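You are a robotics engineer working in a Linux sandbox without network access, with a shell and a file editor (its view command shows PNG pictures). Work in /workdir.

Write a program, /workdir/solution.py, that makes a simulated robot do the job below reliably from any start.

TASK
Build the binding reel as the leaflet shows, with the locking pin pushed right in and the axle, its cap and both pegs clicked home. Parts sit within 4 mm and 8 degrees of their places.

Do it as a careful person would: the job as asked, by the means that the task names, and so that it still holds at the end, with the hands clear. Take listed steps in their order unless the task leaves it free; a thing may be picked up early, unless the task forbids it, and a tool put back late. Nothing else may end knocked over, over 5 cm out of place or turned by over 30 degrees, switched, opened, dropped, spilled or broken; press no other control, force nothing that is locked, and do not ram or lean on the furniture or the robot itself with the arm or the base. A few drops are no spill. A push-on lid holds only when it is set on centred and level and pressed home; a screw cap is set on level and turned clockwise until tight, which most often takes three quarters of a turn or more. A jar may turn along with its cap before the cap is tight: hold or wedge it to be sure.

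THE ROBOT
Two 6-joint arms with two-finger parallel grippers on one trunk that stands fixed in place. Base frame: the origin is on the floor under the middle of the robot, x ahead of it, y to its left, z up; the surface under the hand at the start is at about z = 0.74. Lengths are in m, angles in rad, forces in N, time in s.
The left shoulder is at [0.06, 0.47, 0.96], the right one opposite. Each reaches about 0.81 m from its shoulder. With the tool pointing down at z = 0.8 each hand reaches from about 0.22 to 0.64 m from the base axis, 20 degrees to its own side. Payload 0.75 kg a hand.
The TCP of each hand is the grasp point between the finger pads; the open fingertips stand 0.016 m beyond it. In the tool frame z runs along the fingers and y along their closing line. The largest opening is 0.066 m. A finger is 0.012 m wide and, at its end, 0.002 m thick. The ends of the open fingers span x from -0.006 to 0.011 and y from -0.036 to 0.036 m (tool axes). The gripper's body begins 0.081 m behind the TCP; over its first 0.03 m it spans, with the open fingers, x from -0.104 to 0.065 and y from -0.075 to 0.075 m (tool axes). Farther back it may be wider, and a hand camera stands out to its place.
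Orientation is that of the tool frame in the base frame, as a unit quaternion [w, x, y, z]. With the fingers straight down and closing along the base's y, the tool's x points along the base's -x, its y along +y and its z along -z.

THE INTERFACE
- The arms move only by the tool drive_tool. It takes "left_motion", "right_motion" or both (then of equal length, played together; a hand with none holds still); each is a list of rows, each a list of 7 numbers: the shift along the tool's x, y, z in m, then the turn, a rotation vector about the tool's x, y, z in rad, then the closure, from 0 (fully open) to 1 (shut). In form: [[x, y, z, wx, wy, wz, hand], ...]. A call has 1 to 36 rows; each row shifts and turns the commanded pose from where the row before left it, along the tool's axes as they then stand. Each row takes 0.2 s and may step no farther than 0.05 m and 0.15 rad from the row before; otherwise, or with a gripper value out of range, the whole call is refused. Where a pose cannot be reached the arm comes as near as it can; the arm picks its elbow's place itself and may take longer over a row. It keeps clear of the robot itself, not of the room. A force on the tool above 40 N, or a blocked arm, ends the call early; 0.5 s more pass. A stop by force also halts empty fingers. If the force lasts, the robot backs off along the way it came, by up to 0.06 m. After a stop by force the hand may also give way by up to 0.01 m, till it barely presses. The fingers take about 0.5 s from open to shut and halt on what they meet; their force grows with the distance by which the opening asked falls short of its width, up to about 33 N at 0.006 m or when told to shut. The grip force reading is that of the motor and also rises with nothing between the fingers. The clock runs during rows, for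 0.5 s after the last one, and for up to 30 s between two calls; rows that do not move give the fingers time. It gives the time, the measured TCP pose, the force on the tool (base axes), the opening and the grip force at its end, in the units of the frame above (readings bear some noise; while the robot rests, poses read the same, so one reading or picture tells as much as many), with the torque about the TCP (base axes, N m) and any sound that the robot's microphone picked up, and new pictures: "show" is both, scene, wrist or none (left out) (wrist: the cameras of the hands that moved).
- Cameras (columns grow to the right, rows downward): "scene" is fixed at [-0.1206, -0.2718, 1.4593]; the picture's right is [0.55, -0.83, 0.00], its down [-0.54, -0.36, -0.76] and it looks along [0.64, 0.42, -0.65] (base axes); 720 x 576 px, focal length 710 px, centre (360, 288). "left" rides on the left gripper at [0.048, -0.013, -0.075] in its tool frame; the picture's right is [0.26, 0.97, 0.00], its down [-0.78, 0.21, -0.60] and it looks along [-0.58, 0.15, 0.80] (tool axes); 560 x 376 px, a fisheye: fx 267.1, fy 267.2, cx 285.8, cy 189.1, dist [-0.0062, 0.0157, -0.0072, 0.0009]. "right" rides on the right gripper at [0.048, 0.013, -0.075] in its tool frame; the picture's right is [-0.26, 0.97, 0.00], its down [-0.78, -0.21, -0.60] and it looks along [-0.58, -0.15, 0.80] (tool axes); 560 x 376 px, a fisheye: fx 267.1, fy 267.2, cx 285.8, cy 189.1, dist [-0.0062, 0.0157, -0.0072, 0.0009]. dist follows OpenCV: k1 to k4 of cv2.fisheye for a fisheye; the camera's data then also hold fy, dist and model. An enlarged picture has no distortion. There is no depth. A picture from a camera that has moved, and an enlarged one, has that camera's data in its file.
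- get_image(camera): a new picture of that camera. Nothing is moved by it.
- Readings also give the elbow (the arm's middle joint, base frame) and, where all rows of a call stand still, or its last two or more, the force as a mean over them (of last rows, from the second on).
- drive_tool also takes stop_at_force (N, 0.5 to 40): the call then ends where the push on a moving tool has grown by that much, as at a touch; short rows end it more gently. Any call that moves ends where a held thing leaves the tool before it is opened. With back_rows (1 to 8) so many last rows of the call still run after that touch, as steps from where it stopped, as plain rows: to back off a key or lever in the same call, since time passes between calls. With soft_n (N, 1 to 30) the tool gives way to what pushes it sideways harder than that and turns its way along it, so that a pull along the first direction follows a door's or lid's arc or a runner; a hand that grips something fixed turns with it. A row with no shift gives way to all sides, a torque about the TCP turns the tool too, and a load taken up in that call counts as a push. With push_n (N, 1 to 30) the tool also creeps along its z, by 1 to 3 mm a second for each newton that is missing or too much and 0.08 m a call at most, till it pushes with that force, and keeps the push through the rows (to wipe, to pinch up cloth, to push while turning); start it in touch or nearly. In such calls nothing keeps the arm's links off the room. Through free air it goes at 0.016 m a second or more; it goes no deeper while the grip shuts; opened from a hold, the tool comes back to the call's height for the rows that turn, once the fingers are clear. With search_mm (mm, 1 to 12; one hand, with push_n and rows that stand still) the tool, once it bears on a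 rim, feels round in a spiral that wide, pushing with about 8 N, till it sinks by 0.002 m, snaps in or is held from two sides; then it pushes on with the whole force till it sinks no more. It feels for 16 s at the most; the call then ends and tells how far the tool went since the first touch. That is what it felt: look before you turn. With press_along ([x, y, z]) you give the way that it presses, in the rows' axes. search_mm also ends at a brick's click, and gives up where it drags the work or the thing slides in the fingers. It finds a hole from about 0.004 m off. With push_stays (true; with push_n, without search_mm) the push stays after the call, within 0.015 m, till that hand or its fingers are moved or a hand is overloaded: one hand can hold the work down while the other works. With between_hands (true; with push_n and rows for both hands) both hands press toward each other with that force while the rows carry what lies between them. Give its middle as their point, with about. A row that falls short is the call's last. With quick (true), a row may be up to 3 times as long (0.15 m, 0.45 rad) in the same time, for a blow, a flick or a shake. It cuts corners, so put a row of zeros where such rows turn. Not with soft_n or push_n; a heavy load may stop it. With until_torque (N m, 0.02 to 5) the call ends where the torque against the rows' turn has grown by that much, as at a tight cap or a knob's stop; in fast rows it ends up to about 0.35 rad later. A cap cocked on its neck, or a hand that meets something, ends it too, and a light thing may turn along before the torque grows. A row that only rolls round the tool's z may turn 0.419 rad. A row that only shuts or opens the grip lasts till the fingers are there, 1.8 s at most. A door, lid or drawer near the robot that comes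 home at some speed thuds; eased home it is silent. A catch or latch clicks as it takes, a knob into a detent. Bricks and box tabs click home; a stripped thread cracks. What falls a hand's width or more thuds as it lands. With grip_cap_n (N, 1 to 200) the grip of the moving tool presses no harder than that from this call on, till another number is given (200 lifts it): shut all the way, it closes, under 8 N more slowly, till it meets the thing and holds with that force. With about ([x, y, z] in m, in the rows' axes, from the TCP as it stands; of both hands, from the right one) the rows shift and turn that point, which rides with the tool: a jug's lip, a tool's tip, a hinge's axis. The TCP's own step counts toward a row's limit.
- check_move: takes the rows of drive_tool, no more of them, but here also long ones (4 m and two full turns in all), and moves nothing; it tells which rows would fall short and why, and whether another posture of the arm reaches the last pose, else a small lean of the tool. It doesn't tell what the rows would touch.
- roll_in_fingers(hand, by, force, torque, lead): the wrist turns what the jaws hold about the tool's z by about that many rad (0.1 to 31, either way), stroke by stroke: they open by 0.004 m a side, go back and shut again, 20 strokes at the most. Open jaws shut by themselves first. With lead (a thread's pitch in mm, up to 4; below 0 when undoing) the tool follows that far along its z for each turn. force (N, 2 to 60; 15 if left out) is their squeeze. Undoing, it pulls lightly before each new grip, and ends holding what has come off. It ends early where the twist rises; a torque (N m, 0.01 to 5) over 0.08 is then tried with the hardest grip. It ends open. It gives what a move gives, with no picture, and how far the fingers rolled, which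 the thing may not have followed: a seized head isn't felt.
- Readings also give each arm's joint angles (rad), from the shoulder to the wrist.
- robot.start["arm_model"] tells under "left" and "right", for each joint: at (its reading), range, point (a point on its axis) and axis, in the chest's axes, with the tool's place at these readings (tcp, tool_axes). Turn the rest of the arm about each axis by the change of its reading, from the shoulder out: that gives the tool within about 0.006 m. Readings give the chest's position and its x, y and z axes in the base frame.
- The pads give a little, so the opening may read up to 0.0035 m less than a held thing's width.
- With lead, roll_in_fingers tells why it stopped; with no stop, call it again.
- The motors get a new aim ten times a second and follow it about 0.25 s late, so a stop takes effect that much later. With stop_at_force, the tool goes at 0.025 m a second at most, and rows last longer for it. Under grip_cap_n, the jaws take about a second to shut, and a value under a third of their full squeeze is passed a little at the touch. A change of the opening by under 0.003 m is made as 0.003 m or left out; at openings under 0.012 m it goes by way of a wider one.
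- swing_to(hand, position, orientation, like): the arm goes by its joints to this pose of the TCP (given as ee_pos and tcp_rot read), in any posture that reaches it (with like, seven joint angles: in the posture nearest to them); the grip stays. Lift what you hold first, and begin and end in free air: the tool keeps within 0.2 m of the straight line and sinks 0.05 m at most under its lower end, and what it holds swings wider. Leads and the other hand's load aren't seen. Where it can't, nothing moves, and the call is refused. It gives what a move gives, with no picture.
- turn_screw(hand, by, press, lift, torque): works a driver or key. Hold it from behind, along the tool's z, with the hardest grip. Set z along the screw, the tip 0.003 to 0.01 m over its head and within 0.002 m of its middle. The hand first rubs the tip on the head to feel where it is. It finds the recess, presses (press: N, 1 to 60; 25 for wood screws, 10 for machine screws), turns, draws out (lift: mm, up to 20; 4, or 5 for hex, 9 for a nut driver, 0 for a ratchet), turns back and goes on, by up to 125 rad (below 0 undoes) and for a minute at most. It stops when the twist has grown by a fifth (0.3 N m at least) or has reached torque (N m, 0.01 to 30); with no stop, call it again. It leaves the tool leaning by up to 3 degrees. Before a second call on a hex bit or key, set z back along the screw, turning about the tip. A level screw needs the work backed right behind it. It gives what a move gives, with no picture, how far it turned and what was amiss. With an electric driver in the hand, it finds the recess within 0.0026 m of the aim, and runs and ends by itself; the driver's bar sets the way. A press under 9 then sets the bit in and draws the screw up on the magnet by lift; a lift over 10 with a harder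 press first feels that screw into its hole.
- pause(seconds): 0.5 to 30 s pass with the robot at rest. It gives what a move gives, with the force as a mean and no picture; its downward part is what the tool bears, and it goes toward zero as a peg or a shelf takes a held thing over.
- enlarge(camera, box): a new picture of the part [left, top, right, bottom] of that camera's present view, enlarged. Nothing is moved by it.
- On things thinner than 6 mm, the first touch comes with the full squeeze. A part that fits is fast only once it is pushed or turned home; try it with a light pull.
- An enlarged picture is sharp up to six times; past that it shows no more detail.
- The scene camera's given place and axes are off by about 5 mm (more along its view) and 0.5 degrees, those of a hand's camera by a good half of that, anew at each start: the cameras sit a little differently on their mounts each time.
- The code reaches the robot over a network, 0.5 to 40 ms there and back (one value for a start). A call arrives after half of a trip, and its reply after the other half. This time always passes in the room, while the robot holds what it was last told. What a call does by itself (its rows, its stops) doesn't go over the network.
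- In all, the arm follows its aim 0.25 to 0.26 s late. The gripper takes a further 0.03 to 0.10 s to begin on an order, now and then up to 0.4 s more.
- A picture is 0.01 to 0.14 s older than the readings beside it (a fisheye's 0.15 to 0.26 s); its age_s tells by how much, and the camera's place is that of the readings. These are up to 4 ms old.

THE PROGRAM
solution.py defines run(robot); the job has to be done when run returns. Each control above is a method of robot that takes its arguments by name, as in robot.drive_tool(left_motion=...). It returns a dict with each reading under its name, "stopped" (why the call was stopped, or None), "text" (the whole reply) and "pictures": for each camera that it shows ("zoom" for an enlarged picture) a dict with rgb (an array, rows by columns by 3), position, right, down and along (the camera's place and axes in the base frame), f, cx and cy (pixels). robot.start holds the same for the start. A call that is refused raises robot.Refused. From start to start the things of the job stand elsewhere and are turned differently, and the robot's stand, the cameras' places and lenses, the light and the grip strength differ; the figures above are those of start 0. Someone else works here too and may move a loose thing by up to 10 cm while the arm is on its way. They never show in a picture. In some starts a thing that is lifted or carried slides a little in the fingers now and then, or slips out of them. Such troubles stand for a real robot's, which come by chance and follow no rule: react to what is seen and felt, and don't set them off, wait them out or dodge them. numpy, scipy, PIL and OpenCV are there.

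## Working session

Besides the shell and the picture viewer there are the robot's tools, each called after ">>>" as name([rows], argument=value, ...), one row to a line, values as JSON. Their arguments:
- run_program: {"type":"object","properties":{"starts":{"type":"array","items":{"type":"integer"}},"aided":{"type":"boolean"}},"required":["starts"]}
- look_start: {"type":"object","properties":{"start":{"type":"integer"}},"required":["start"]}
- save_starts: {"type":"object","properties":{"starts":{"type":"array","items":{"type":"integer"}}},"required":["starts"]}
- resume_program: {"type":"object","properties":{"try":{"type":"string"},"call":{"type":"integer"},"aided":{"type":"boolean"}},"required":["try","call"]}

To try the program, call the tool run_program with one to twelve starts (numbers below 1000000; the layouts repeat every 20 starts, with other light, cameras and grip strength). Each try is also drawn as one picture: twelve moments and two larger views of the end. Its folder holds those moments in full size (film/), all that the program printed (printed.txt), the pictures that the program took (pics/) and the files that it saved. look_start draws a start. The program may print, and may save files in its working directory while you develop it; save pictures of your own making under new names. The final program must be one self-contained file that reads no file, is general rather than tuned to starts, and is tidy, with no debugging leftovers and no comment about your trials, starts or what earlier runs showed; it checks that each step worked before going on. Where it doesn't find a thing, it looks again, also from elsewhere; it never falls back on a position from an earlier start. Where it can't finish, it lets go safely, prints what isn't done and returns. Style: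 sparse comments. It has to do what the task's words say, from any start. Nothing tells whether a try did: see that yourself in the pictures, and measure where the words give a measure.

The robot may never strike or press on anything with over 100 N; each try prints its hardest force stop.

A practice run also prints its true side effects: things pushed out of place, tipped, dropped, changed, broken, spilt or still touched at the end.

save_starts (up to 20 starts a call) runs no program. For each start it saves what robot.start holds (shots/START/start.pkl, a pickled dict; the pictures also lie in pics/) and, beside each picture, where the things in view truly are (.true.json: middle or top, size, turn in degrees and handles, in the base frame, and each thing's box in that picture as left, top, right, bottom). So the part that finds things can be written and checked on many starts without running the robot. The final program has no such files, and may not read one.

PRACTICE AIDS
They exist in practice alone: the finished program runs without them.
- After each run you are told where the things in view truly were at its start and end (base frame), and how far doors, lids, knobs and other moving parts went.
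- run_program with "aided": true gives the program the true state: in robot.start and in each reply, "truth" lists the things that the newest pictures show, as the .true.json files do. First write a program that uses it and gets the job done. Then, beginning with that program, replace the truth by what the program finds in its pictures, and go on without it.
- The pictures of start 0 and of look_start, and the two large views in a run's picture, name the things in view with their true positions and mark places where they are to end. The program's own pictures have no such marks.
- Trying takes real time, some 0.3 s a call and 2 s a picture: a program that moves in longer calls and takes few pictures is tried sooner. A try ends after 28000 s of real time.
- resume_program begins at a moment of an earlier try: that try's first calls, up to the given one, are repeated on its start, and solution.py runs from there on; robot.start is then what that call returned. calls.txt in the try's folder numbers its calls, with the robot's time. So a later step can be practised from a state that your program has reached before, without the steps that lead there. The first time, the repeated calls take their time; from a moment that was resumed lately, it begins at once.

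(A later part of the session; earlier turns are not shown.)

```bash
cd /workdir && ls && cat build.sh && wc -l src/*.py exp/dev.py
```

```text
__pycache__
build.sh
exp
pics
runs
shots
solution.py
src
src_ctx4
start0
tmp
#!/bin/bash
# usage: build.sh [extra dev files...]
cd /workdir
f=""; for m in kin shapes colours vision parts world arm eyes find plan slide fitting job; do [ -f src/$m.py ] && f="$f src/$m.py"; done
cat $f "$@" > solution.py && python3 -m py_compile solution.py
   140 src/arm.py
    16 src/colours.py
    93 src/eyes.py
    99 src/find.py
   208 src/fitting.py
   321 src/job.py
   145 src/kin.py
   135 src/parts.py
   282 src/plan.py
   133 src/shapes.py
   125 src/slide.py
   190 src/vision.py
   122 src/world.py
   130 exp/dev.py
  2139 total
```

```bash
cd /workdir && cat src/job.py
```

```text
NOWHERE = pose((0.39, 0.2, -1))
LOOKOUTS = [np.array([x, y, TABLE]) for x in (0.36, 0.54) for y in np.arange(-0.25, 0.7, 0.22)]


def distance(A, B):
    return np.linalg.norm(apart(A, B) * (1, 1, 1, 0.12, 0.12, 0.12))


class Job:
    def __init__(self, robot):
        self.robot, self.world = robot, World(robot.start)
        self.eyes = Eyes(robot, self.world)
        self.arms = {hand: Arm(robot, self.world, hand) for hand in SIDE}
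        self.width, self.worker, self.found = {}, "left", None
        for name in (*SUPPORTS, *PARTS):
            self.world.put(name, None, NOWHERE, doubt(1, 1))
        for name, part in PARTS.items():
            if part.cradle is not None:
                self.world.put(name, part.tray, part.cradle,
                               carried(doubt((1.5, 1.5, 0.5), (1, 1, 4)), pose(R=part.cradle[:3, :3].T)))

    def holds(self, hand):
        return any(self.world.parent[name] == hand for name in PARTS)

    def rest_joints(self, hand):
        return self.world.joints_for(hand, aim((0.3, 0.47 * SIDE[hand] - 0.05, 1.04), -Z, Y))

    def route(self, hand, path):
        arm = self.arms[hand]
        arm.haven = None
        arm.follow(path)
        arm.haven = arm.pose

    def travel(self, hand, q):
        """Move through free air; if there is no direct way, the other arm makes room and this one goes by its rest."""
        other = OTHER[hand]
        for mover, goal in ((None, None), (other, self.rest_joints(other)), (hand, self.rest_joints(hand))):
            path = mover and Room(self.world, mover).route(goal)
            if path:
                self.route(mover, path)
            free = Room(self.world, hand, skip=SHAPES).clearance(q, 0.04, -0.02) > 0.02 or mover
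            path = free and Room(self.world, hand).route(q)
            if path:
                return self.route(hand, path)
        raise Trouble(f"no free way for the {hand} arm")

    def go(self, hand, T):
        self.travel(hand, self.arms[hand].joints(T))

    def park(self, hand):
        if np.abs(self.arms[hand].q - self.rest_joints(hand)).max() > 0.1:
            self.travel(hand, self.rest_joints(hand))

    def spot(self, name):
        return at(self.world.pose(name), SHAPES[name].middle), SHAPES[name].radius * 1.1 + 0.008

    def vantage(self, target, distance, shapes=(), way=-Z):
        """Bring a camera, if it can be that of a free hand, to look at a point about that way; gives the hand."""
        for hand in sorted(SIDE, key=lambda hand: (self.holds(hand), SIDE[hand] * (0.06 - target[1]))):
            if np.linalg.norm(self.arms[OTHER[hand]].pose[:2, 3] - target[:2]) < 0.3:
                self.park(OTHER[hand])
            if not self.holds(hand) and self.arms[hand].gap < 0.05:
                self.arms[hand].grip(OPENING)
            path = plan_view(self.world, hand, target, distance, shapes, lambda sight: max(sight @ way, 0.05))
            if path:
                self.route(hand, path)
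                return hand

    def make_sure(self, name):
        """Find a thing once more from close by."""
        middle, radius = self.spot(name)
        hand = self.vantage(middle, 0.32 if name in SUPPORTS else 0.17, [name])
        if not hand:
            return False
        self.eyes.look(hand, [other for other in SUPPORTS if other != name and self.world.pose(other)[2, 3] > 0])
        return self.eyes.find(hand, name, middle[:2], (0.025, 0.025), 0.6, [(middle, radius + 0.015)], again=True)

    def search(self, name, near):
        """Look for a thing with the scene camera, then with the hands' cameras, first near a point and then all over."""
        print("SEARCH", name, near)
        for hand in SIDE:
            self.park(hand)
        near, old = np.r_[near[:2], TABLE], self.world.pose(name)
        targets = [near] + sorted(LOOKOUTS, key=lambda target: np.linalg.norm(target - near))
        views = [(near, unit(way)) for way in (Y - Z, -Y - Z, X - Z)]
        for view in [None, (near, -Z), *[(target, -Z) for target in targets[1:3]], *views, *[(t, -Z) for t in targets[3:]]]:
            camera = self.vantage(view[0], 0.3, way=view[1]) if view else "scene"
            if camera and self.eyes.find(camera, name, TABLE_MIDDLE, TABLE_HALF, 0.5):
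                if self.make_sure(name):
                    self.found = name
                    return
                self.world.put(name, None, old, doubt(1, 1))
        raise Trouble(f"the {name} is nowhere to be seen")

    def survey(self):
        for hand in SIDE:
            self.arms[hand].grip(OPENING)
            self.eyes.calibrate(hand)
        for name, y in (("green tray", -0.1), ("red tray", 0.5), ("base", 0.2)):
            self.search(name, (0.45, y))
        self.search("bar", self.spot("red tray")[0])
        self.park("left")
        self.eyes.look("scene", SUPPORTS)

    def slide_base(self):
        """Push the base round with the fingertips, to where both hands can work on it."""
        world = self.world
        for _ in range(30):
            goal, B = base_station(world), world.pose("base")
            rooms = {hand: Room(world, hand) for hand in SIDE}
            print("base off", apart(B, goal)[[0, 1, 5]] * MM[[0, 1, 5]], round(station_rating(rooms, B), 2), round(station_rating(rooms, goal), 2))
            if (distance(B, goal) < 0.035 and abs(wrap(yaw_of(B) - 3.02)) < 0.25
                    and station_rating(rooms, B) > min(station_rating(rooms, goal) - 0.12, 0.7)):
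                return
            shove, hand, poses = plan_shove(world, goal, [hand for hand in SIDE if not self.holds(hand)])
            try:
                self.shove(self.arms[hand], shove, poses)
            except Trouble as trouble:
                self.recover(trouble)
                self.search("base", self.spot("base")[0])
        raise Trouble("the base won't go where both hands reach it")

    def shove(self, arm, shove, poses):
        world, B = self.world, self.world.pose("base")
        arm.grip(0)
        self.go(arm.hand, raised(poses[0], 0.05))
        world.loosen("base", doubt((1, 1, 0), (0, 0, 0.5)))
        if not self.eyes.look(arm.hand, ["base"]) and not self.eyes.look("scene", ["base"]):
            raise Trouble("the base isn't where it was")
        poses = [level(world.pose("base")) @ inv(level(B)) @ T for T in poses]
        place, yaw = planar(world.pose("base"))
        arm.line(poses[0])
        arm.line(poses[1], 0.3)
        drag = BASE_DRAG / np.hypot(1, (np.conj(shove.point) * shove.force).imag / BASE_RADIUS)
        aims = []
        for T, t in zip(poses[1:], np.linspace(0, 1, 5)):
            force = spatial(drag * shove.force * np.exp(1j * shoved(place, yaw, shove, t)[1]), -1.5)
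            q = arm.joints(T)
            aims.append(q + SAG + SLACK * np.clip((arm.joints(poses[-1]) - arm.q) / 0.01, -1, 1) + arm.give(force, TIP))
        arm.drive(aims, pace=0.3)
        print("  shove", arm.hand, np.round(shove, 3), poses[0][:3, 2], "end", apart(arm.pose @ pose(TIP), poses[-1] @ pose(TIP))[:3] * 1000, self.robot.last[arm.hand + "_contact_force"])
        place, yaw = shoved(place, yaw, shove)
        world.put("base", None, flat(place.real, place.imag, TABLE, yaw), doubt((7, 7, 0.3), (0.1, 0.1, 4)))
        arm.line(pose(-0.01 * unit(force)) @ arm.pose)
        arm.leave(raised(arm.pose, 0.06))
        if "base" not in self.eyes.look(arm.hand, ["base", *OWNER]) and not self.eyes.look("scene", ["base"]):
            raise Trouble("the base didn't slide as expected")
        print("  miss", step_of(flat(place.real, place.imag, TABLE, yaw), world.pose("base"))[[0, 1, 5]] * MM[[0, 1, 5]], "of", np.degrees(wrap(yaw - yaw_of(B))).round())

    def look_at(self, camera, name, spot=None):
        """Look at a part together with what carries or takes it; gives the names of those that were seen."""
        host = PARTS[name].host
        names = ([PARTS[host].host] if host != "base" else []) + [host, name]
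        return self.eyes.look(camera, names, [spot or self.spot(name)])

    def gripping(self, hand):
        return abs(self.world.gap[hand] - self.width[hand]) < 0.0035

    def check_grip(self, hand, name):
        if not self.gripping(hand):
            raise Trouble(f"the {name} isn't in the fingers")

    def fetch(self, name):
        """Take a part from where it lies, or out of the other hand."""
        world, giver = self.world, self.world.parent[name]
        if giver in SIDE:
            score, choice = Choices(world, name).hand_over()
            if not choice:
                raise Trouble(f"the {name} can't be passed from hand to hand")
            self.go(giver, choice[0])
            hand, (grasp, width) = OTHER[giver], choice[1]
        else:
            score, choice = Choices(world, name).pick()
            if not choice:
                raise Trouble(f"the {name} lies where the fingers can't take it")
            hand, (grasp, width) = choice
            self.park(OTHER[hand])
        print("fetch", name, "from", giver, hand, round(score, 2), (world.pose(name) @ grasp)[:3, 2])
        arm, self.width[hand] = self.arms[hand], width - 0.001
        arm.grip(width + (0.014 if giver in SIDE else 0.022))
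        self.go(hand, world.pose(name) @ grasp @ along(-standoff(name, grasp)))
        if giver in SIDE:
            world.shake(name)
            self.eyes.look(giver, [name], [self.spot(name)])
        seen = self.eyes.look(hand, [giver] * (giver in SUPPORTS) + [name], [self.spot(name)])
        if name not in seen and self.found != name and giver not in SIDE:
            return self.search(name, self.spot(name)[0])
        self.found, T = None, world.pose(name) @ grasp
        arm.line(T @ along(-0.004), 0.3)
        print("  trim", arm.trim(T, TIP, 0.001, tries=6) * 1000)
        arm.grip(0)
        print("  gap", arm.gap, "off", step_of(T, arm.pose) * MM)
        if not self.gripping(hand):
            arm.grip(width + 0.014)
            world.loosen(name, 9 * world.play(name))
            raise Trouble(f"the fingers missed the {name}")
        world.attach(name, hand)
        tips = grasp @ pose(TIP)
        world.loosen(name, carried(doubt((1.5, 3, 1.5), (4, 3, 4)), tips))
        centred = np.linalg.inv(carried(doubt((50, 0.4, 50), (1.5, 50, 1.5)), tips))
        world.observe(hand, name, Fit(inv(grasp), centred, np.zeros(6), 1, 0))
        if giver in SIDE:
            arm.haven = None
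            self.arms[giver].grip(self.width[giver] + 0.008)
            self.arms[giver].leave(self.arms[giver].pose @ along(-0.06))
        else:
            arm.leave(raised(arm.pose, 0.05))
        self.check_grip(hand, name)
        self.eyes.look(hand, [name], [self.spot(name)])
        print("  in hand", step_of(inv(grasp), world.local[name]) * MM)

    def hold_down(self, hand, target):
        """Press the base on the table with shut fingertips, so that it stands a push from the side."""
        arm = self.arms[hand]
        score, T = plan_hold_down(self.world, hand, target)
        print("hold down", score, at(inv(self.world.pose("base")) @ T, TIP), T[:3, 2])
        arm.grip(0)
        path = score > 0 and Room(self.world, hand).route(arm.joints(raised(T, 0.03)))
        if not path:
            raise Trouble("no room to hold the base down")
        self.route(hand, path)
        arm.line(raised(T, 0.003), 0.3)
        for force in (4, 9, 13, 17, 21):
            r = arm.press([(raised(T, -0.002), -Z * force)], TIP)
            if r[hand + "_contact_force"][2] > 19:
                break
        print("  holding", r[hand + "_contact_force"], apart(arm.pose, T) * MM)
        return arm

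    def assume(self, name, proud):
        """Take it that a part is on the line to its seat, that far out."""
        part = PARTS[name]
        self.world.put(name, part.host, place_on_host(name, part.place) @ along(proud), doubt((0.4, 0.4, 2), (1, 1, 0.5)))
        self.world.shake("base", part.host, *["post"] * (part.host == "axle"))

    def proud(self, name):
        """How far a part stands out from its seat."""
        return (inv(place_on_host(name, PARTS[name].place)) @ self.world.local[name])[2, 3]

    def review(self, name):
        """See where on its line a part is that has been let go of; tells whether it is there at all."""
        if [camera for camera in (self.worker, "scene") if name in self.look_at(camera, name)]:
            return True
        believed, (middle, radius) = self.proud(name), self.spot(name)
        for way in (-Y - Z, X - Z, Y - Z):
            hand = self.vantage(middle, 0.17, [name], unit(way))
            if hand and name in self.look_at(hand, name):
                return True
            pics = hand and self.eyes.shoot(hand, [(middle, radius + PARTS[name].stroke / 2)])
            for proud in np.arange(0, PARTS[name].stroke, 0.008) if hand else ():
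                self.assume(name, proud)
                if self.eyes.measure(hand, pics, name):
                    return True
            self.assume(name, believed)
        return False

    def lose(self, name):
        near = self.spot(name)[0]
        self.world.put(name, None, NOWHERE, doubt(1, 1))
        self.search(name, near)

    def recover(self, trouble):
        """Take both hands back to free air."""
        print(f"Trying again: {trouble}.")
        for arm in self.arms.values():
            try:
                arm.relax()
                if arm.haven is not None:
                    arm.leave(arm.haven)
            except Trouble:
                arm.haven = None

    def next_step(self, name, count, pushes):
        """Do what a part needs next; tells whether it is home."""
        world, part, parent = self.world, PARTS[name], self.world.parent[name]
        if parent in SIDE and not self.gripping(parent):
            self.lose(name)
        elif parent in SIDE:
            score, place = plan_place(world, parent, name, Grasp(inv(world.local[name]), world.gap[parent]))
            print("place", name, round(score, 2), (world.pose("base") @ place @ inv(world.local[name]))[:3, 2])
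            Fitting(self, parent, name, place).run(count) if score > 0 else self.fetch(name)
        elif world.pose(name)[2, 3] < 0:
            self.lose(name)
        elif parent != part.host:
            self.fetch(name)
        elif not self.review(name):
            self.lose(name)
        else:
            proud = self.proud(name)
            print("  proud", proud * 1000, step_of(place_on_host(name, part.place), world.local[name]) * MM, world.clicks > count)
            if name in CLICKS:
                home = world.clicks > count or (len(pushes) > 1 and proud < 0.001)
            else:
                home = proud < (0.03 if name == "roll" else 0.0015 + 0.0005 * len(pushes))
            if home:
                return True
            pushes.append(proud)
            Push(self, name).run(count)

    def mount(self, name):
        count, pushes, troubles = self.world.clicks, [], []
        for _ in range(24):
            try:
                if self.next_step(name, count, pushes):
                    return
            except Trouble as trouble:
                troubles.append(str(trouble))
                if troubles.count(str(trouble)) > 2:
                    raise
                self.recover(trouble)
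        raise Trouble(f"the {name} won't go home")


def run(robot):
    job = Job(robot)
    job.survey()
    job.slide_base()
    for name in PARTS:
        job.mount(name)
```

```bash
cd /workdir && cat src/kin.py src/shapes.py src/colours.py src/parts.py
```

```text
import copy
from collections import namedtuple
from functools import cached_property, lru_cache

import numpy as np
import cv2
from scipy import fft
from scipy.spatial import ConvexHull
from scipy.spatial.transform import Rotation

X, Y, Z = np.eye(3)


def rot(v):
    return cv2.Rodrigues(np.asarray(v, float).reshape(3))[0]


def rotvec(R):
    return Rotation.from_matrix(R).as_rotvec()


def unit(v):
    v = np.asarray(v, float)
    return v / (np.linalg.norm(v, axis=-1, keepdims=True) + 1e-12)


def pose(p=(0, 0, 0), R=None):
    T = np.eye(4)
    T[:3, 3] = p
    if R is not None:
        T[:3, :3] = R
    return T


def flat(x, y, z, yaw):
    return pose((x, y, z), rot(Z * yaw))


def along(d):
    return pose(Z * d)


def spun(a):
    return pose(R=rot(Z * a))


def inv(T):
    return pose(-T[:3, :3].T @ T[:3, 3], T[:3, :3].T)


def at(T, p):
    return np.asarray(p, float) @ T[:3, :3].T + T[:3, 3]


def yaw_of(T):
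    return np.arctan2(T[1, 0], T[0, 0])


def wrap(a):
    return (a + np.pi) % (2 * np.pi) - np.pi


def apart(A, B):
    """Shift and turn that lead from pose B to pose A, in the common axes."""
    return np.r_[A[:3, 3] - B[:3, 3], rotvec(A[:3, :3] @ B[:3, :3].T)]


def nudged(T, d):
    return pose(T[:3, 3] + d[:3], rot(d[3:]) @ T[:3, :3])


def raised(T, height):
    return along(height) @ T


def level(T):
    return flat(T[0, 3], T[1, 3], TABLE, yaw_of(T))


def aim(p, z, y):
    """Pose at p with the given z axis and its y axis as near to y as can be."""
    z = unit(z)
    x = unit(np.cross(y, z))
    return pose(p, np.c_[x, np.cross(z, x), z])


UPPER, BEND, FORE, WRIST = 0.30585, 0.19595, 0.3, 0.1997
SIDE, OTHER = {"left": 1, "right": -1}, {"left": "right", "right": "left"}
LOW = np.array([-2.0, -1.7, 0.1, -2.8, 0.15, -2.85])
HIGH = np.array([2.0, 1.2, 2.9, 2.8, 2.1, 2.85])


def shoulder(hand):
    return np.array([0.06, 0.47 * SIDE[hand], 0.96])


def chain(hand, q):
    """Tool pose, joint points and joint axes at these six joint angles."""
    s, o = SIDE[hand], shoulder(hand)
    R1 = rot(-s * q[0] * Z)
    elbow = o + R1 @ rot(Y * (q[1] + BEND)) @ Z * UPPER
    R3 = R1 @ rot(Y * (q[1] + q[2]))
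    wrist = elbow + R3[:, 2] * FORE
    R4 = R3 @ rot(-s * q[3] * Z)
    R5 = R4 @ rot(Y * q[4])
    R6 = R5 @ rot(-s * q[5] * Z)
    axes = np.array([-s * Z, R1[:, 1], R1[:, 1], -s * R3[:, 2], R4[:, 1], -s * R5[:, 2]])
    return pose(wrist + R5[:, 2] * WRIST, R6), np.array([o, o, elbow, wrist, wrist, wrist]), axes


def fk(hand, q):
    return chain(hand, q)[0]


def jacobian(hand, q):
    T, points, axes = chain(hand, q)
    return np.c_[np.cross(axes, T[:3, 3] - points), axes].T


def ik(hand, T, margin=0.0):
    """Joint angles for a tool pose, with the elbow up and the wrist not flipped; None if out of reach."""
    s = SIDE[hand]
    w = T[:3, 3] - T[:3, 2] * WRIST - shoulder(hand)
    r, d = np.hypot(w[0], w[1]), np.linalg.norm(w)
    if not 0.1 < d < UPPER + FORE - 0.002 - margin:
        return None
    q1 = -s * np.arctan2(w[1], w[0])
    upper = np.arctan2(r, w[2]) - np.arccos((UPPER ** 2 + d * d - FORE ** 2) / (2 * UPPER * d))
    fore = np.arctan2(r - UPPER * np.sin(upper), w[2] - UPPER * np.cos(upper)) % (2 * np.pi)
    M = (rot(-s * q1 * Z) @ rot(Y * fore)).T @ T[:3, :3]
    q = np.array([q1, upper - BEND, fore - upper + BEND, -s * np.arctan2(M[1, 2], M[0, 2]),
                  np.arccos(np.clip(M[2, 2], -1, 1)), -s * np.arctan2(M[2, 1], -M[2, 0])])
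    return q if (q > LOW + 10 * margin).all() and (q < HIGH - 10 * margin).all() else None


def read_pose(reply, hand):
    return pose(reply[hand + "_ee_pos"], Rotation.from_quat(np.roll(reply[hand + "_tcp_rot"], -1)).as_matrix())


def read_joints(reply, hand):
    """The six joint angles, refined by the tool's pose, which is given with more digits."""
    q = np.delete(reply[hand + "_joint angles"], 2)
    weight = np.repeat([5.5, 0.75], 3)
    A = np.vstack([jacobian(hand, q) * weight[:, None], np.eye(6)])
    return q + np.linalg.lstsq(A, np.r_[apart(read_pose(reply, hand), fk(hand, q)) * weight, np.zeros(6)], None)[0]


Solid = namedtuple("Solid", "planes colour points middle radius")


class Shape:
    """Convex solids that hide things, and the lines, rings and tubes that show as edges."""

    def __init__(self, tolerance=0.0001):
        self.solids, self.lines, self.rings, self.tubes, self.tolerance = [], [], [], [], tolerance

    def hull(self, points, colour):
        points = np.asarray(points, float)
        planes = np.unique(ConvexHull(points).equations.round(6), axis=0)
        middle = points.mean(0)
        self.solids.append(Solid(planes, colour, points, middle, np.linalg.norm(points - middle, axis=1).max()))
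        return self

    def path(self, points, weight=1.0, hole=False):
        points = np.asarray(points, float)
        self.lines += [(a, b, weight, hole) for a, b in zip(points[:-1], points[1:])]
        return self

    def frame(self, x, y, z, weight=1.0, hole=False):
        return self.path([(x[i], y[j], z) for i, j in ((0, 0), (1, 0), (1, 1), (0, 1), (0, 0))], weight, hole)

    def block(self, x, y, z, colour):
        return self.hull([(a, b, c) for a in x for b in y for c in z], colour)

    def beam(self, a, b, half):
        corners = aim((0, 0, 0), b - a, (0.6, 0.8, 0.01))[:3, :2] @ [[1, 1, -1, -1], [1, -1, 1, -1]] * half
        return self.hull(np.vstack([a + corners.T, b + corners.T]), BLACK)

    def box(self, x, y, z, colour, foot=1.0, top=1.0, sides=1.0):
        self.block(x, y, z, colour).frame(x, y, z[1], top).frame(x, y, z[0], foot)
        for a in x:
            for b in y:
                self.path([(a, b, z[0]), (a, b, z[1])], sides)
        return self

    def ring(self, centre, axis, radius, weight=1.0, hole=False):
        u = unit(np.cross(axis, X if abs(axis[0]) < 0.9 else Y))
        self.rings.append((np.asarray(centre, float), u * radius, np.cross(axis, u) * radius, weight, hole))
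        return self

    def bore(self, centre, axis, radius, weight=1.0):
        return self.ring(centre, axis, radius, weight, True)

    def rod(self, z, radius, colour, bevel=(0, 0), ends=(1.0, 1.0), centre=(0, 0)):
        """A cylinder along z with bevelled ends; `ends` weighs the edges at either end."""
        c = np.r_[centre, 0.0]
        profile = [(z[0], radius - bevel[0]), (z[0] + bevel[0], radius), (z[1] - bevel[1], radius),
                   (z[1], radius - bevel[1])]
        a = np.linspace(0, 2 * np.pi, 32 if radius > 0.02 else 16, endpoint=False)
        self.hull([c + (r * np.cos(t), r * np.sin(t), h) for h, r in set(profile) for t in a], colour)
        for (h, r), weight in dict(zip(profile, np.repeat(ends, 2))).items():
            self.ring(c + Z * h, Z, r, weight)
        self.tubes.append((c, profile[1][0], profile[2][0], radius))
        return self

    @cached_property
    def corners(self):
        return np.vstack([s.points for s in self.solids])

    @cached_property
    def middle(self):
        return (self.corners.min(0) + self.corners.max(0)) / 2

    @cached_property
    def radius(self):
        return np.linalg.norm(self.corners - self.middle, axis=1).max()

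    def edges(self, eye, step):
        """Points on the edges as seen from `eye`: place, direction, weight, hole flag, edge number."""
        lines = list(self.lines)
        for c, z0, z1, radius in self.tubes:
            e = (eye - c)[:2]
            d = np.hypot(*e)
            if d > 1.2 * radius:
                for k in (1, -1):
                    a = np.arctan2(e[1], e[0]) + k * np.arccos(radius / d)
                    p = c + radius * np.array([np.cos(a), np.sin(a), 0])
                    lines.append((p + Z * z0, p + Z * z1, 1.0, False))
        out = []
        for a, b, weight, hole in lines:
            n = int(np.clip(np.linalg.norm(b - a) / step, 2, 150))
            t = (np.arange(n)[:, None] + 0.75) / (n + 0.5)
            out.append(np.c_[a + t * (b - a), np.tile(np.r_[unit(b - a), weight, hole, len(out)], (n, 1))])
        for c, u, v, weight, hole in self.rings:
            n = int(np.clip(2 * np.pi * np.linalg.norm(u) / step, 12, 240))
            t = np.arange(n)[:, None] * 2 * np.pi / n
            out.append(np.c_[c + np.cos(t) * u + np.sin(t) * v, unit(np.cos(t) * v - np.sin(t) * u),
                             np.tile([weight, hole, len(out)], (n, 1))])
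        out = np.vstack(out)
        out = out[out[:, 6] > 0]
        return out[:, :3], out[:, 3:6], out[:, 6], out[:, 7] > 0, out[:, 8].astype(int)

    def first_hit(self, eye, rays):
        """Distance along each ray to the shape (inf if missed) and the colour that it meets."""
        best, colour = np.full(len(rays), np.inf), np.zeros(len(rays), int)
        to = np.array([s.middle for s in self.solids]) - eye
        near = (to ** 2).sum(1) - np.maximum(rays @ to.T, 0) ** 2 < [s.radius ** 2 for s in self.solids]
        for k in np.flatnonzero(near.any(0)):
            planes, i = self.solids[k].planes, np.flatnonzero(near[:, k])
            slope = rays[i] @ planes[:, :3].T
            t = -(planes[:, :3] @ eye + planes[:, 3]) / np.where(np.abs(slope) < 1e-9, 1e-9, slope)
            enter = np.where(slope < -1e-9, t, -np.inf).max(1)
            leave = np.where(slope > -1e-9, t, np.inf).min(1)
            hit = (enter < leave) & (enter > 0) & (enter < best[i])
            best[i[hit]], colour[i[hit]] = enter[hit], self.solids[k].colour
        return best, colour

    def clearance(self, points, far=0.05):
        """A lower bound on each point's distance from the shape, below 0 inside and `far` at the most."""
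        out = np.full(len(points), far)
        for s in self.solids:
            i = np.flatnonzero(((points - s.middle) ** 2).sum(1) < (s.radius + far) ** 2)
            if len(i):
                out[i] = np.minimum(out[i], (points[i] @ s.planes[:, :3].T + s.planes[:, 3]).max(1))
        return out

    @cached_property
    def skin(self):
        """Points spread over the surface."""
        points = []
        for s in self.solids:
            for a, b, c in s.points[ConvexHull(s.points).simplices]:
                n = int(np.linalg.norm([b - a, c - a, c - b], axis=1).max() / 0.01) + 1
                u, v = np.nonzero(np.add.outer(range(n + 1), range(n + 1)) <= n)
                points.append(a + np.outer(u / n, b - a) + np.outer(v / n, c - a))
        points = np.vstack(points)
        points = points[np.argsort(-np.linalg.norm(points - points.mean(0), axis=1))]
        return points[np.unique(np.floor(points / 0.009), axis=0, return_index=True)[1]]


# Hue range in degrees and least saturation; steel mirrors its surroundings and has no colour.
ANY, WOOD, WALNUT, TEAL, YELLOW, RED, BRASS, GREEN, PINK, BLACK = range(10)
COLOURS = {WOOD: (24, 42, 0.25), WALNUT: (5, 36, 0.1), TEAL: (150, 195, 0.2), YELLOW: (38, 58, 0.45),
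           RED: (-14, 13, 0.5), BRASS: (20, 62, 0.35), GREEN: (80, 145, 0.13), PINK: (-20, 12, 0.22)}


def looks_like(rgb, colour):
    """From 0 to 1, how well each pixel has that colour."""
    hsv = cv2.cvtColor(np.clip(rgb, 0, None).astype(np.float32) / 255, cv2.COLOR_RGB2HSV)
    hue, sat, value = (hsv[..., 0] + 60) % 360 - 60, hsv[..., 1], hsv[..., 2]
    if colour == BLACK:
        return np.clip((0.5 - value) / 0.1, 0, 1) * np.clip((0.09 - sat * value) / 0.04, 0, 1)
    low, high, least = COLOURS[colour]
    return np.clip(np.minimum(hue - low, high - hue) / 5 + 1, 0, 1) * np.clip((sat - least) / 0.08 + 1, 0, 1)


TABLE, TRAY, DECK = 0.74, 0.748, 0.022
SOCKET = np.array([-0.08, 0.022, DECK])
PEG_HOLES = np.array([[-0.05, -0.062, DECK], [0.002, -0.062, DECK]])
PIN_HEIGHT, AXLE_HEIGHT = 0.015, 0.1
TIP = np.array([0.0037, 0.0, 0.0164])


def span(middle, half):
    return middle - half, middle + half


def base_shape():
    x, y, _ = SOCKET
    s = Shape().box(span(0, 0.13), span(0, 0.085), (0.002, DECK), WALNUT, foot=0.4)
    s.box(span(x, 0.0237), span(y, 0.0317), (DECK, 0.0517), WALNUT, foot=0.3, sides=0.6)
    s.frame(span(x, 0.0124), span(y, 0.0205), 0.0517, hole=True)
    for k in (1, -1):
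        s.bore((x, y + k * 0.0317, DECK + PIN_HEIGHT), Y, 0.005, 0.4)
    for hole in PEG_HOLES:
        s.bore(hole, Z, 0.0042)
    return s


def post_shape():
    s = Shape().box(span(0, 0.0119), span(0, 0.0199), (0, 0.12), WOOD)
    s.bore((0, 0.0199, PIN_HEIGHT), Y, 0.0048).bore((0, -0.0199, PIN_HEIGHT), Y, 0.0048)
    return s.bore((0.0122, 0, AXLE_HEIGHT), X, 0.013).bore((0.0122, 0, AXLE_HEIGHT), X, 0.0054, 0.6)


def wheel(radius, half, colour, bevel, mouth):
    s = Shape().rod(span(0, half), radius, colour, (bevel, bevel))
    return s.bore(Z * half, Z, mouth).bore(-Z * half, Z, mouth)


def peg_shape():
    s = Shape().rod((0.012, 0.042), 0.007, WOOD).rod((0, 0.012), 0.004, WOOD, (0.0015, 0), (1, 0))
    return s.rod((0.042, 0.056), 0.004, WOOD, (0, 0.0015), (0, 1))


def bar_shape():
    s = Shape().box(span(0, 0.0379), span(0, 0.0108), (0, 0.0119), WALNUT, foot=0.5)
    return s.bore((0.026, 0, 0.0119), Z, 0.0046).bore((-0.026, 0, 0.0119), Z, 0.0046)


def tray_shape(colour, cradles):
    s = Shape(0.0008).block(span(0, 0.145), span(0, 0.12), (0, 0.008), colour)
    for k in (1, -1):
        s.block(span(k * 0.1475, 0.0025), span(0, 0.125), (0, 0.009), WOOD)
        s.block(span(0, 0.15), span(k * 0.1225, 0.0025), (0, 0.009), WOOD)
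    for x, y, dx, dy, top in np.array(cradles) / 1000:
        s.block(span(x, dx), span(y, dy), (0.008, top), WOOD)
    s.frame(span(0, 0.15), span(0, 0.125), 0.009, 0.5).frame(span(0, 0.15), span(0, 0.125), 0, 0.3)
    return s.frame(span(0, 0.145), span(0, 0.12), 0.009)


def crank_shape():
    return wheel(0.055, 0.004, YELLOW, 0.0015, 0.007).block(span(0.036, 0.008), span(0, 0.008), (0.004, 0.03), WOOD)


SHAPES = {
    # The cradles' blocks: middle, half size and top, in mm.
    "red tray": tray_shape(PINK, [
        (85, 70, 29, 21, 28), (100, -20, 10, 10, 24), (100, -80, 10, 10, 24), (-96, 75, 7, 12, 13),
        (-33, 68.5, 4, 2.5, 17), (-33, 81.5, 4, 2.5, 17), (-54.5, -4, 4, 4, 26), (-35.5, -4, 4, 4, 26),
        (-54.5, -70, 4, 4, 26), (-35.5, -70, 4, 4, 26)]),
    "green tray": tray_shape(GREEN, [
        (-70, 52, 16, 7, 13), (-70, 52, 6, 14, 13.5), (-70, -29, 16, 8, 13.5), (-70, -30, 6, 16, 13.5),
        (75, 81, 20, 10, 30), (75, 81, 30, 4, 14), (75, 14, 15, 22, 23), (75, 14, 26, 15, 14),
        (75, -54, 20, 10, 30), (75, -54, 30, 4, 14)]),
    "base": base_shape(),
    "post": post_shape(),
    "pin": Shape().rod((0, 0.066), 0.004, BRASS, (0.0015, 0), (1, 0)).rod((0.066, 0.086), 0.009, RED, (0, 0.002)),
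    "axle": Shape().rod((0, 0.104), 0.005, ANY, (0.0015, 0.0015)).rod((0.016, 0.0205), 0.008, ANY),
    "spacer": wheel(0.013, 0.008, BLACK, 0.0008, 0.007),
    "plain disc": wheel(0.055, 0.004, TEAL, 0.0015, 0.007),
    "roll": wheel(0.0377, 0.016, RED, 0, 0.013),
    "crank disc": crank_shape(),
    "cap": Shape().rod((0, 0.018), 0.0137, RED, (0.001, 0.001)).rod((0.018, 0.02), 0.0075, RED, ends=(0, 0.5))
                  .bore((0, 0, 0), Z, 0.0067),
    "first peg": peg_shape(),
    "second peg": peg_shape(),
    "bar": bar_shape(),
}
KNUCKLE = ((-21, -30), (20, -30), (25, -35), (27.5, -42), (26.5, -49), (21, -56), (18, -81), (-21, -81), (-27, -44))


@lru_cache(256)
def hand_shape(gap_mm):
    s = Shape()
    for k in (1, -1):
        def spot(x, y, z):
            return TIP[0] + x / 1000, k * (gap_mm / 2 + y + 0.1 * (16.4 - z)) / 1000, z / 1000
        s.hull([spot(x, y, 16.4) for x in (-4.8, 4.8) for y in (0.2, 1.2)]
               + [spot(x, y, -30) for x, y in ((-21, 0.2), (19.7, 0.2), (-15, 17.6), (14, 17.6))], BLACK)
        s.hull([spot(x * narrow, y, z) for x, z in KNUCKLE for y, narrow in ((0.2, 1), (19, 0.72))], BLACK)
        s.path([spot(-21.6, 0, -30), spot(-5, 0, 16.4), spot(5, 0, 16.4), spot(20, 0, -30)])
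        s.path([spot(4.4, 0, -30), spot(-1.35, 0, -1.25), spot(-11.6, 0, -30)], hole=True)
    s.block(span(0, 0.033), span(0, 0.076), (-0.11, -0.081), BLACK)
    s.block((0.033, 0.065), span(0, 0.036), (-0.105, -0.07), BLACK)
    s.block((-0.113, -0.033), span(0, 0.026), (-0.147, -0.085), BLACK)
    return s.block(span(0, 0.033), span(0, 0.033), (-0.225, -0.11), BLACK)


def arm_shape(hand, q):
    root, _, elbow, wrist = chain(hand, q)[1][:4]
    return Shape().beam(root, elbow, 0.045).beam(elbow, wrist, 0.035)


def lying(x, y, z, heading):
    """A round part with its z level at that heading and its x pointing down."""
    return flat(x, y, z, np.radians(heading)) @ pose(R=rot(Y * np.pi / 2))


def on_axle(height):
    return lying(SOCKET[0] + 0.012 + height, SOCKET[1], DECK + AXLE_HEIGHT, 0)


# Each part goes in along its -z: where it waits, its place on the base, and how far from that it first engages.
Part = namedtuple("Part", "tray cradle host place stroke")
PARTS = {
    "post": Part("red tray", flat(0.085, 0.07, 0.008, -np.pi / 2), "base", pose(SOCKET), 0.03),
    "pin": Part("red tray", lying(-0.019, 0.075, 0.017, 180), "base",
                lying(SOCKET[0], SOCKET[1] + 0.034, DECK + PIN_HEIGHT, -90), 0.066),
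    "axle": Part("red tray", lying(-0.045, 0.024, 0.025, -90), "post", on_axle(-0.016), 0.016),
    "spacer": Part("green tray", lying(-0.07, 0.052, 0.021, -90), "axle", on_axle(0.0143), 0.0817),
    "plain disc": Part("green tray", lying(0.075, 0.081, 0.063, -90), "axle", on_axle(0.0263), 0.0657),
    "roll": Part("green tray", lying(0.075, 0.014, 0.046, -90), "axle", on_axle(0.0463), 0.0577),
    "crank disc": Part("green tray", lying(0.075, -0.054, 0.063, -90), "axle", on_axle(0.0663), 0.0257),
    "cap": Part("green tray", lying(-0.07, -0.02, 0.022, -90), "axle", on_axle(0.0715), 0.0165),
    "first peg": Part("red tray", pose((0.1, -0.02, 0.008)), "base", pose(PEG_HOLES[0] - 0.012 * Z), 0.012),
    "second peg": Part("red tray", pose((0.1, -0.08, 0.008)), "base", pose(PEG_HOLES[1] - 0.012 * Z), 0.012),
    "bar": Part("red tray", None, "base", pose(PEG_HOLES.mean(0) + 0.03 * Z), 0.014),
}
```

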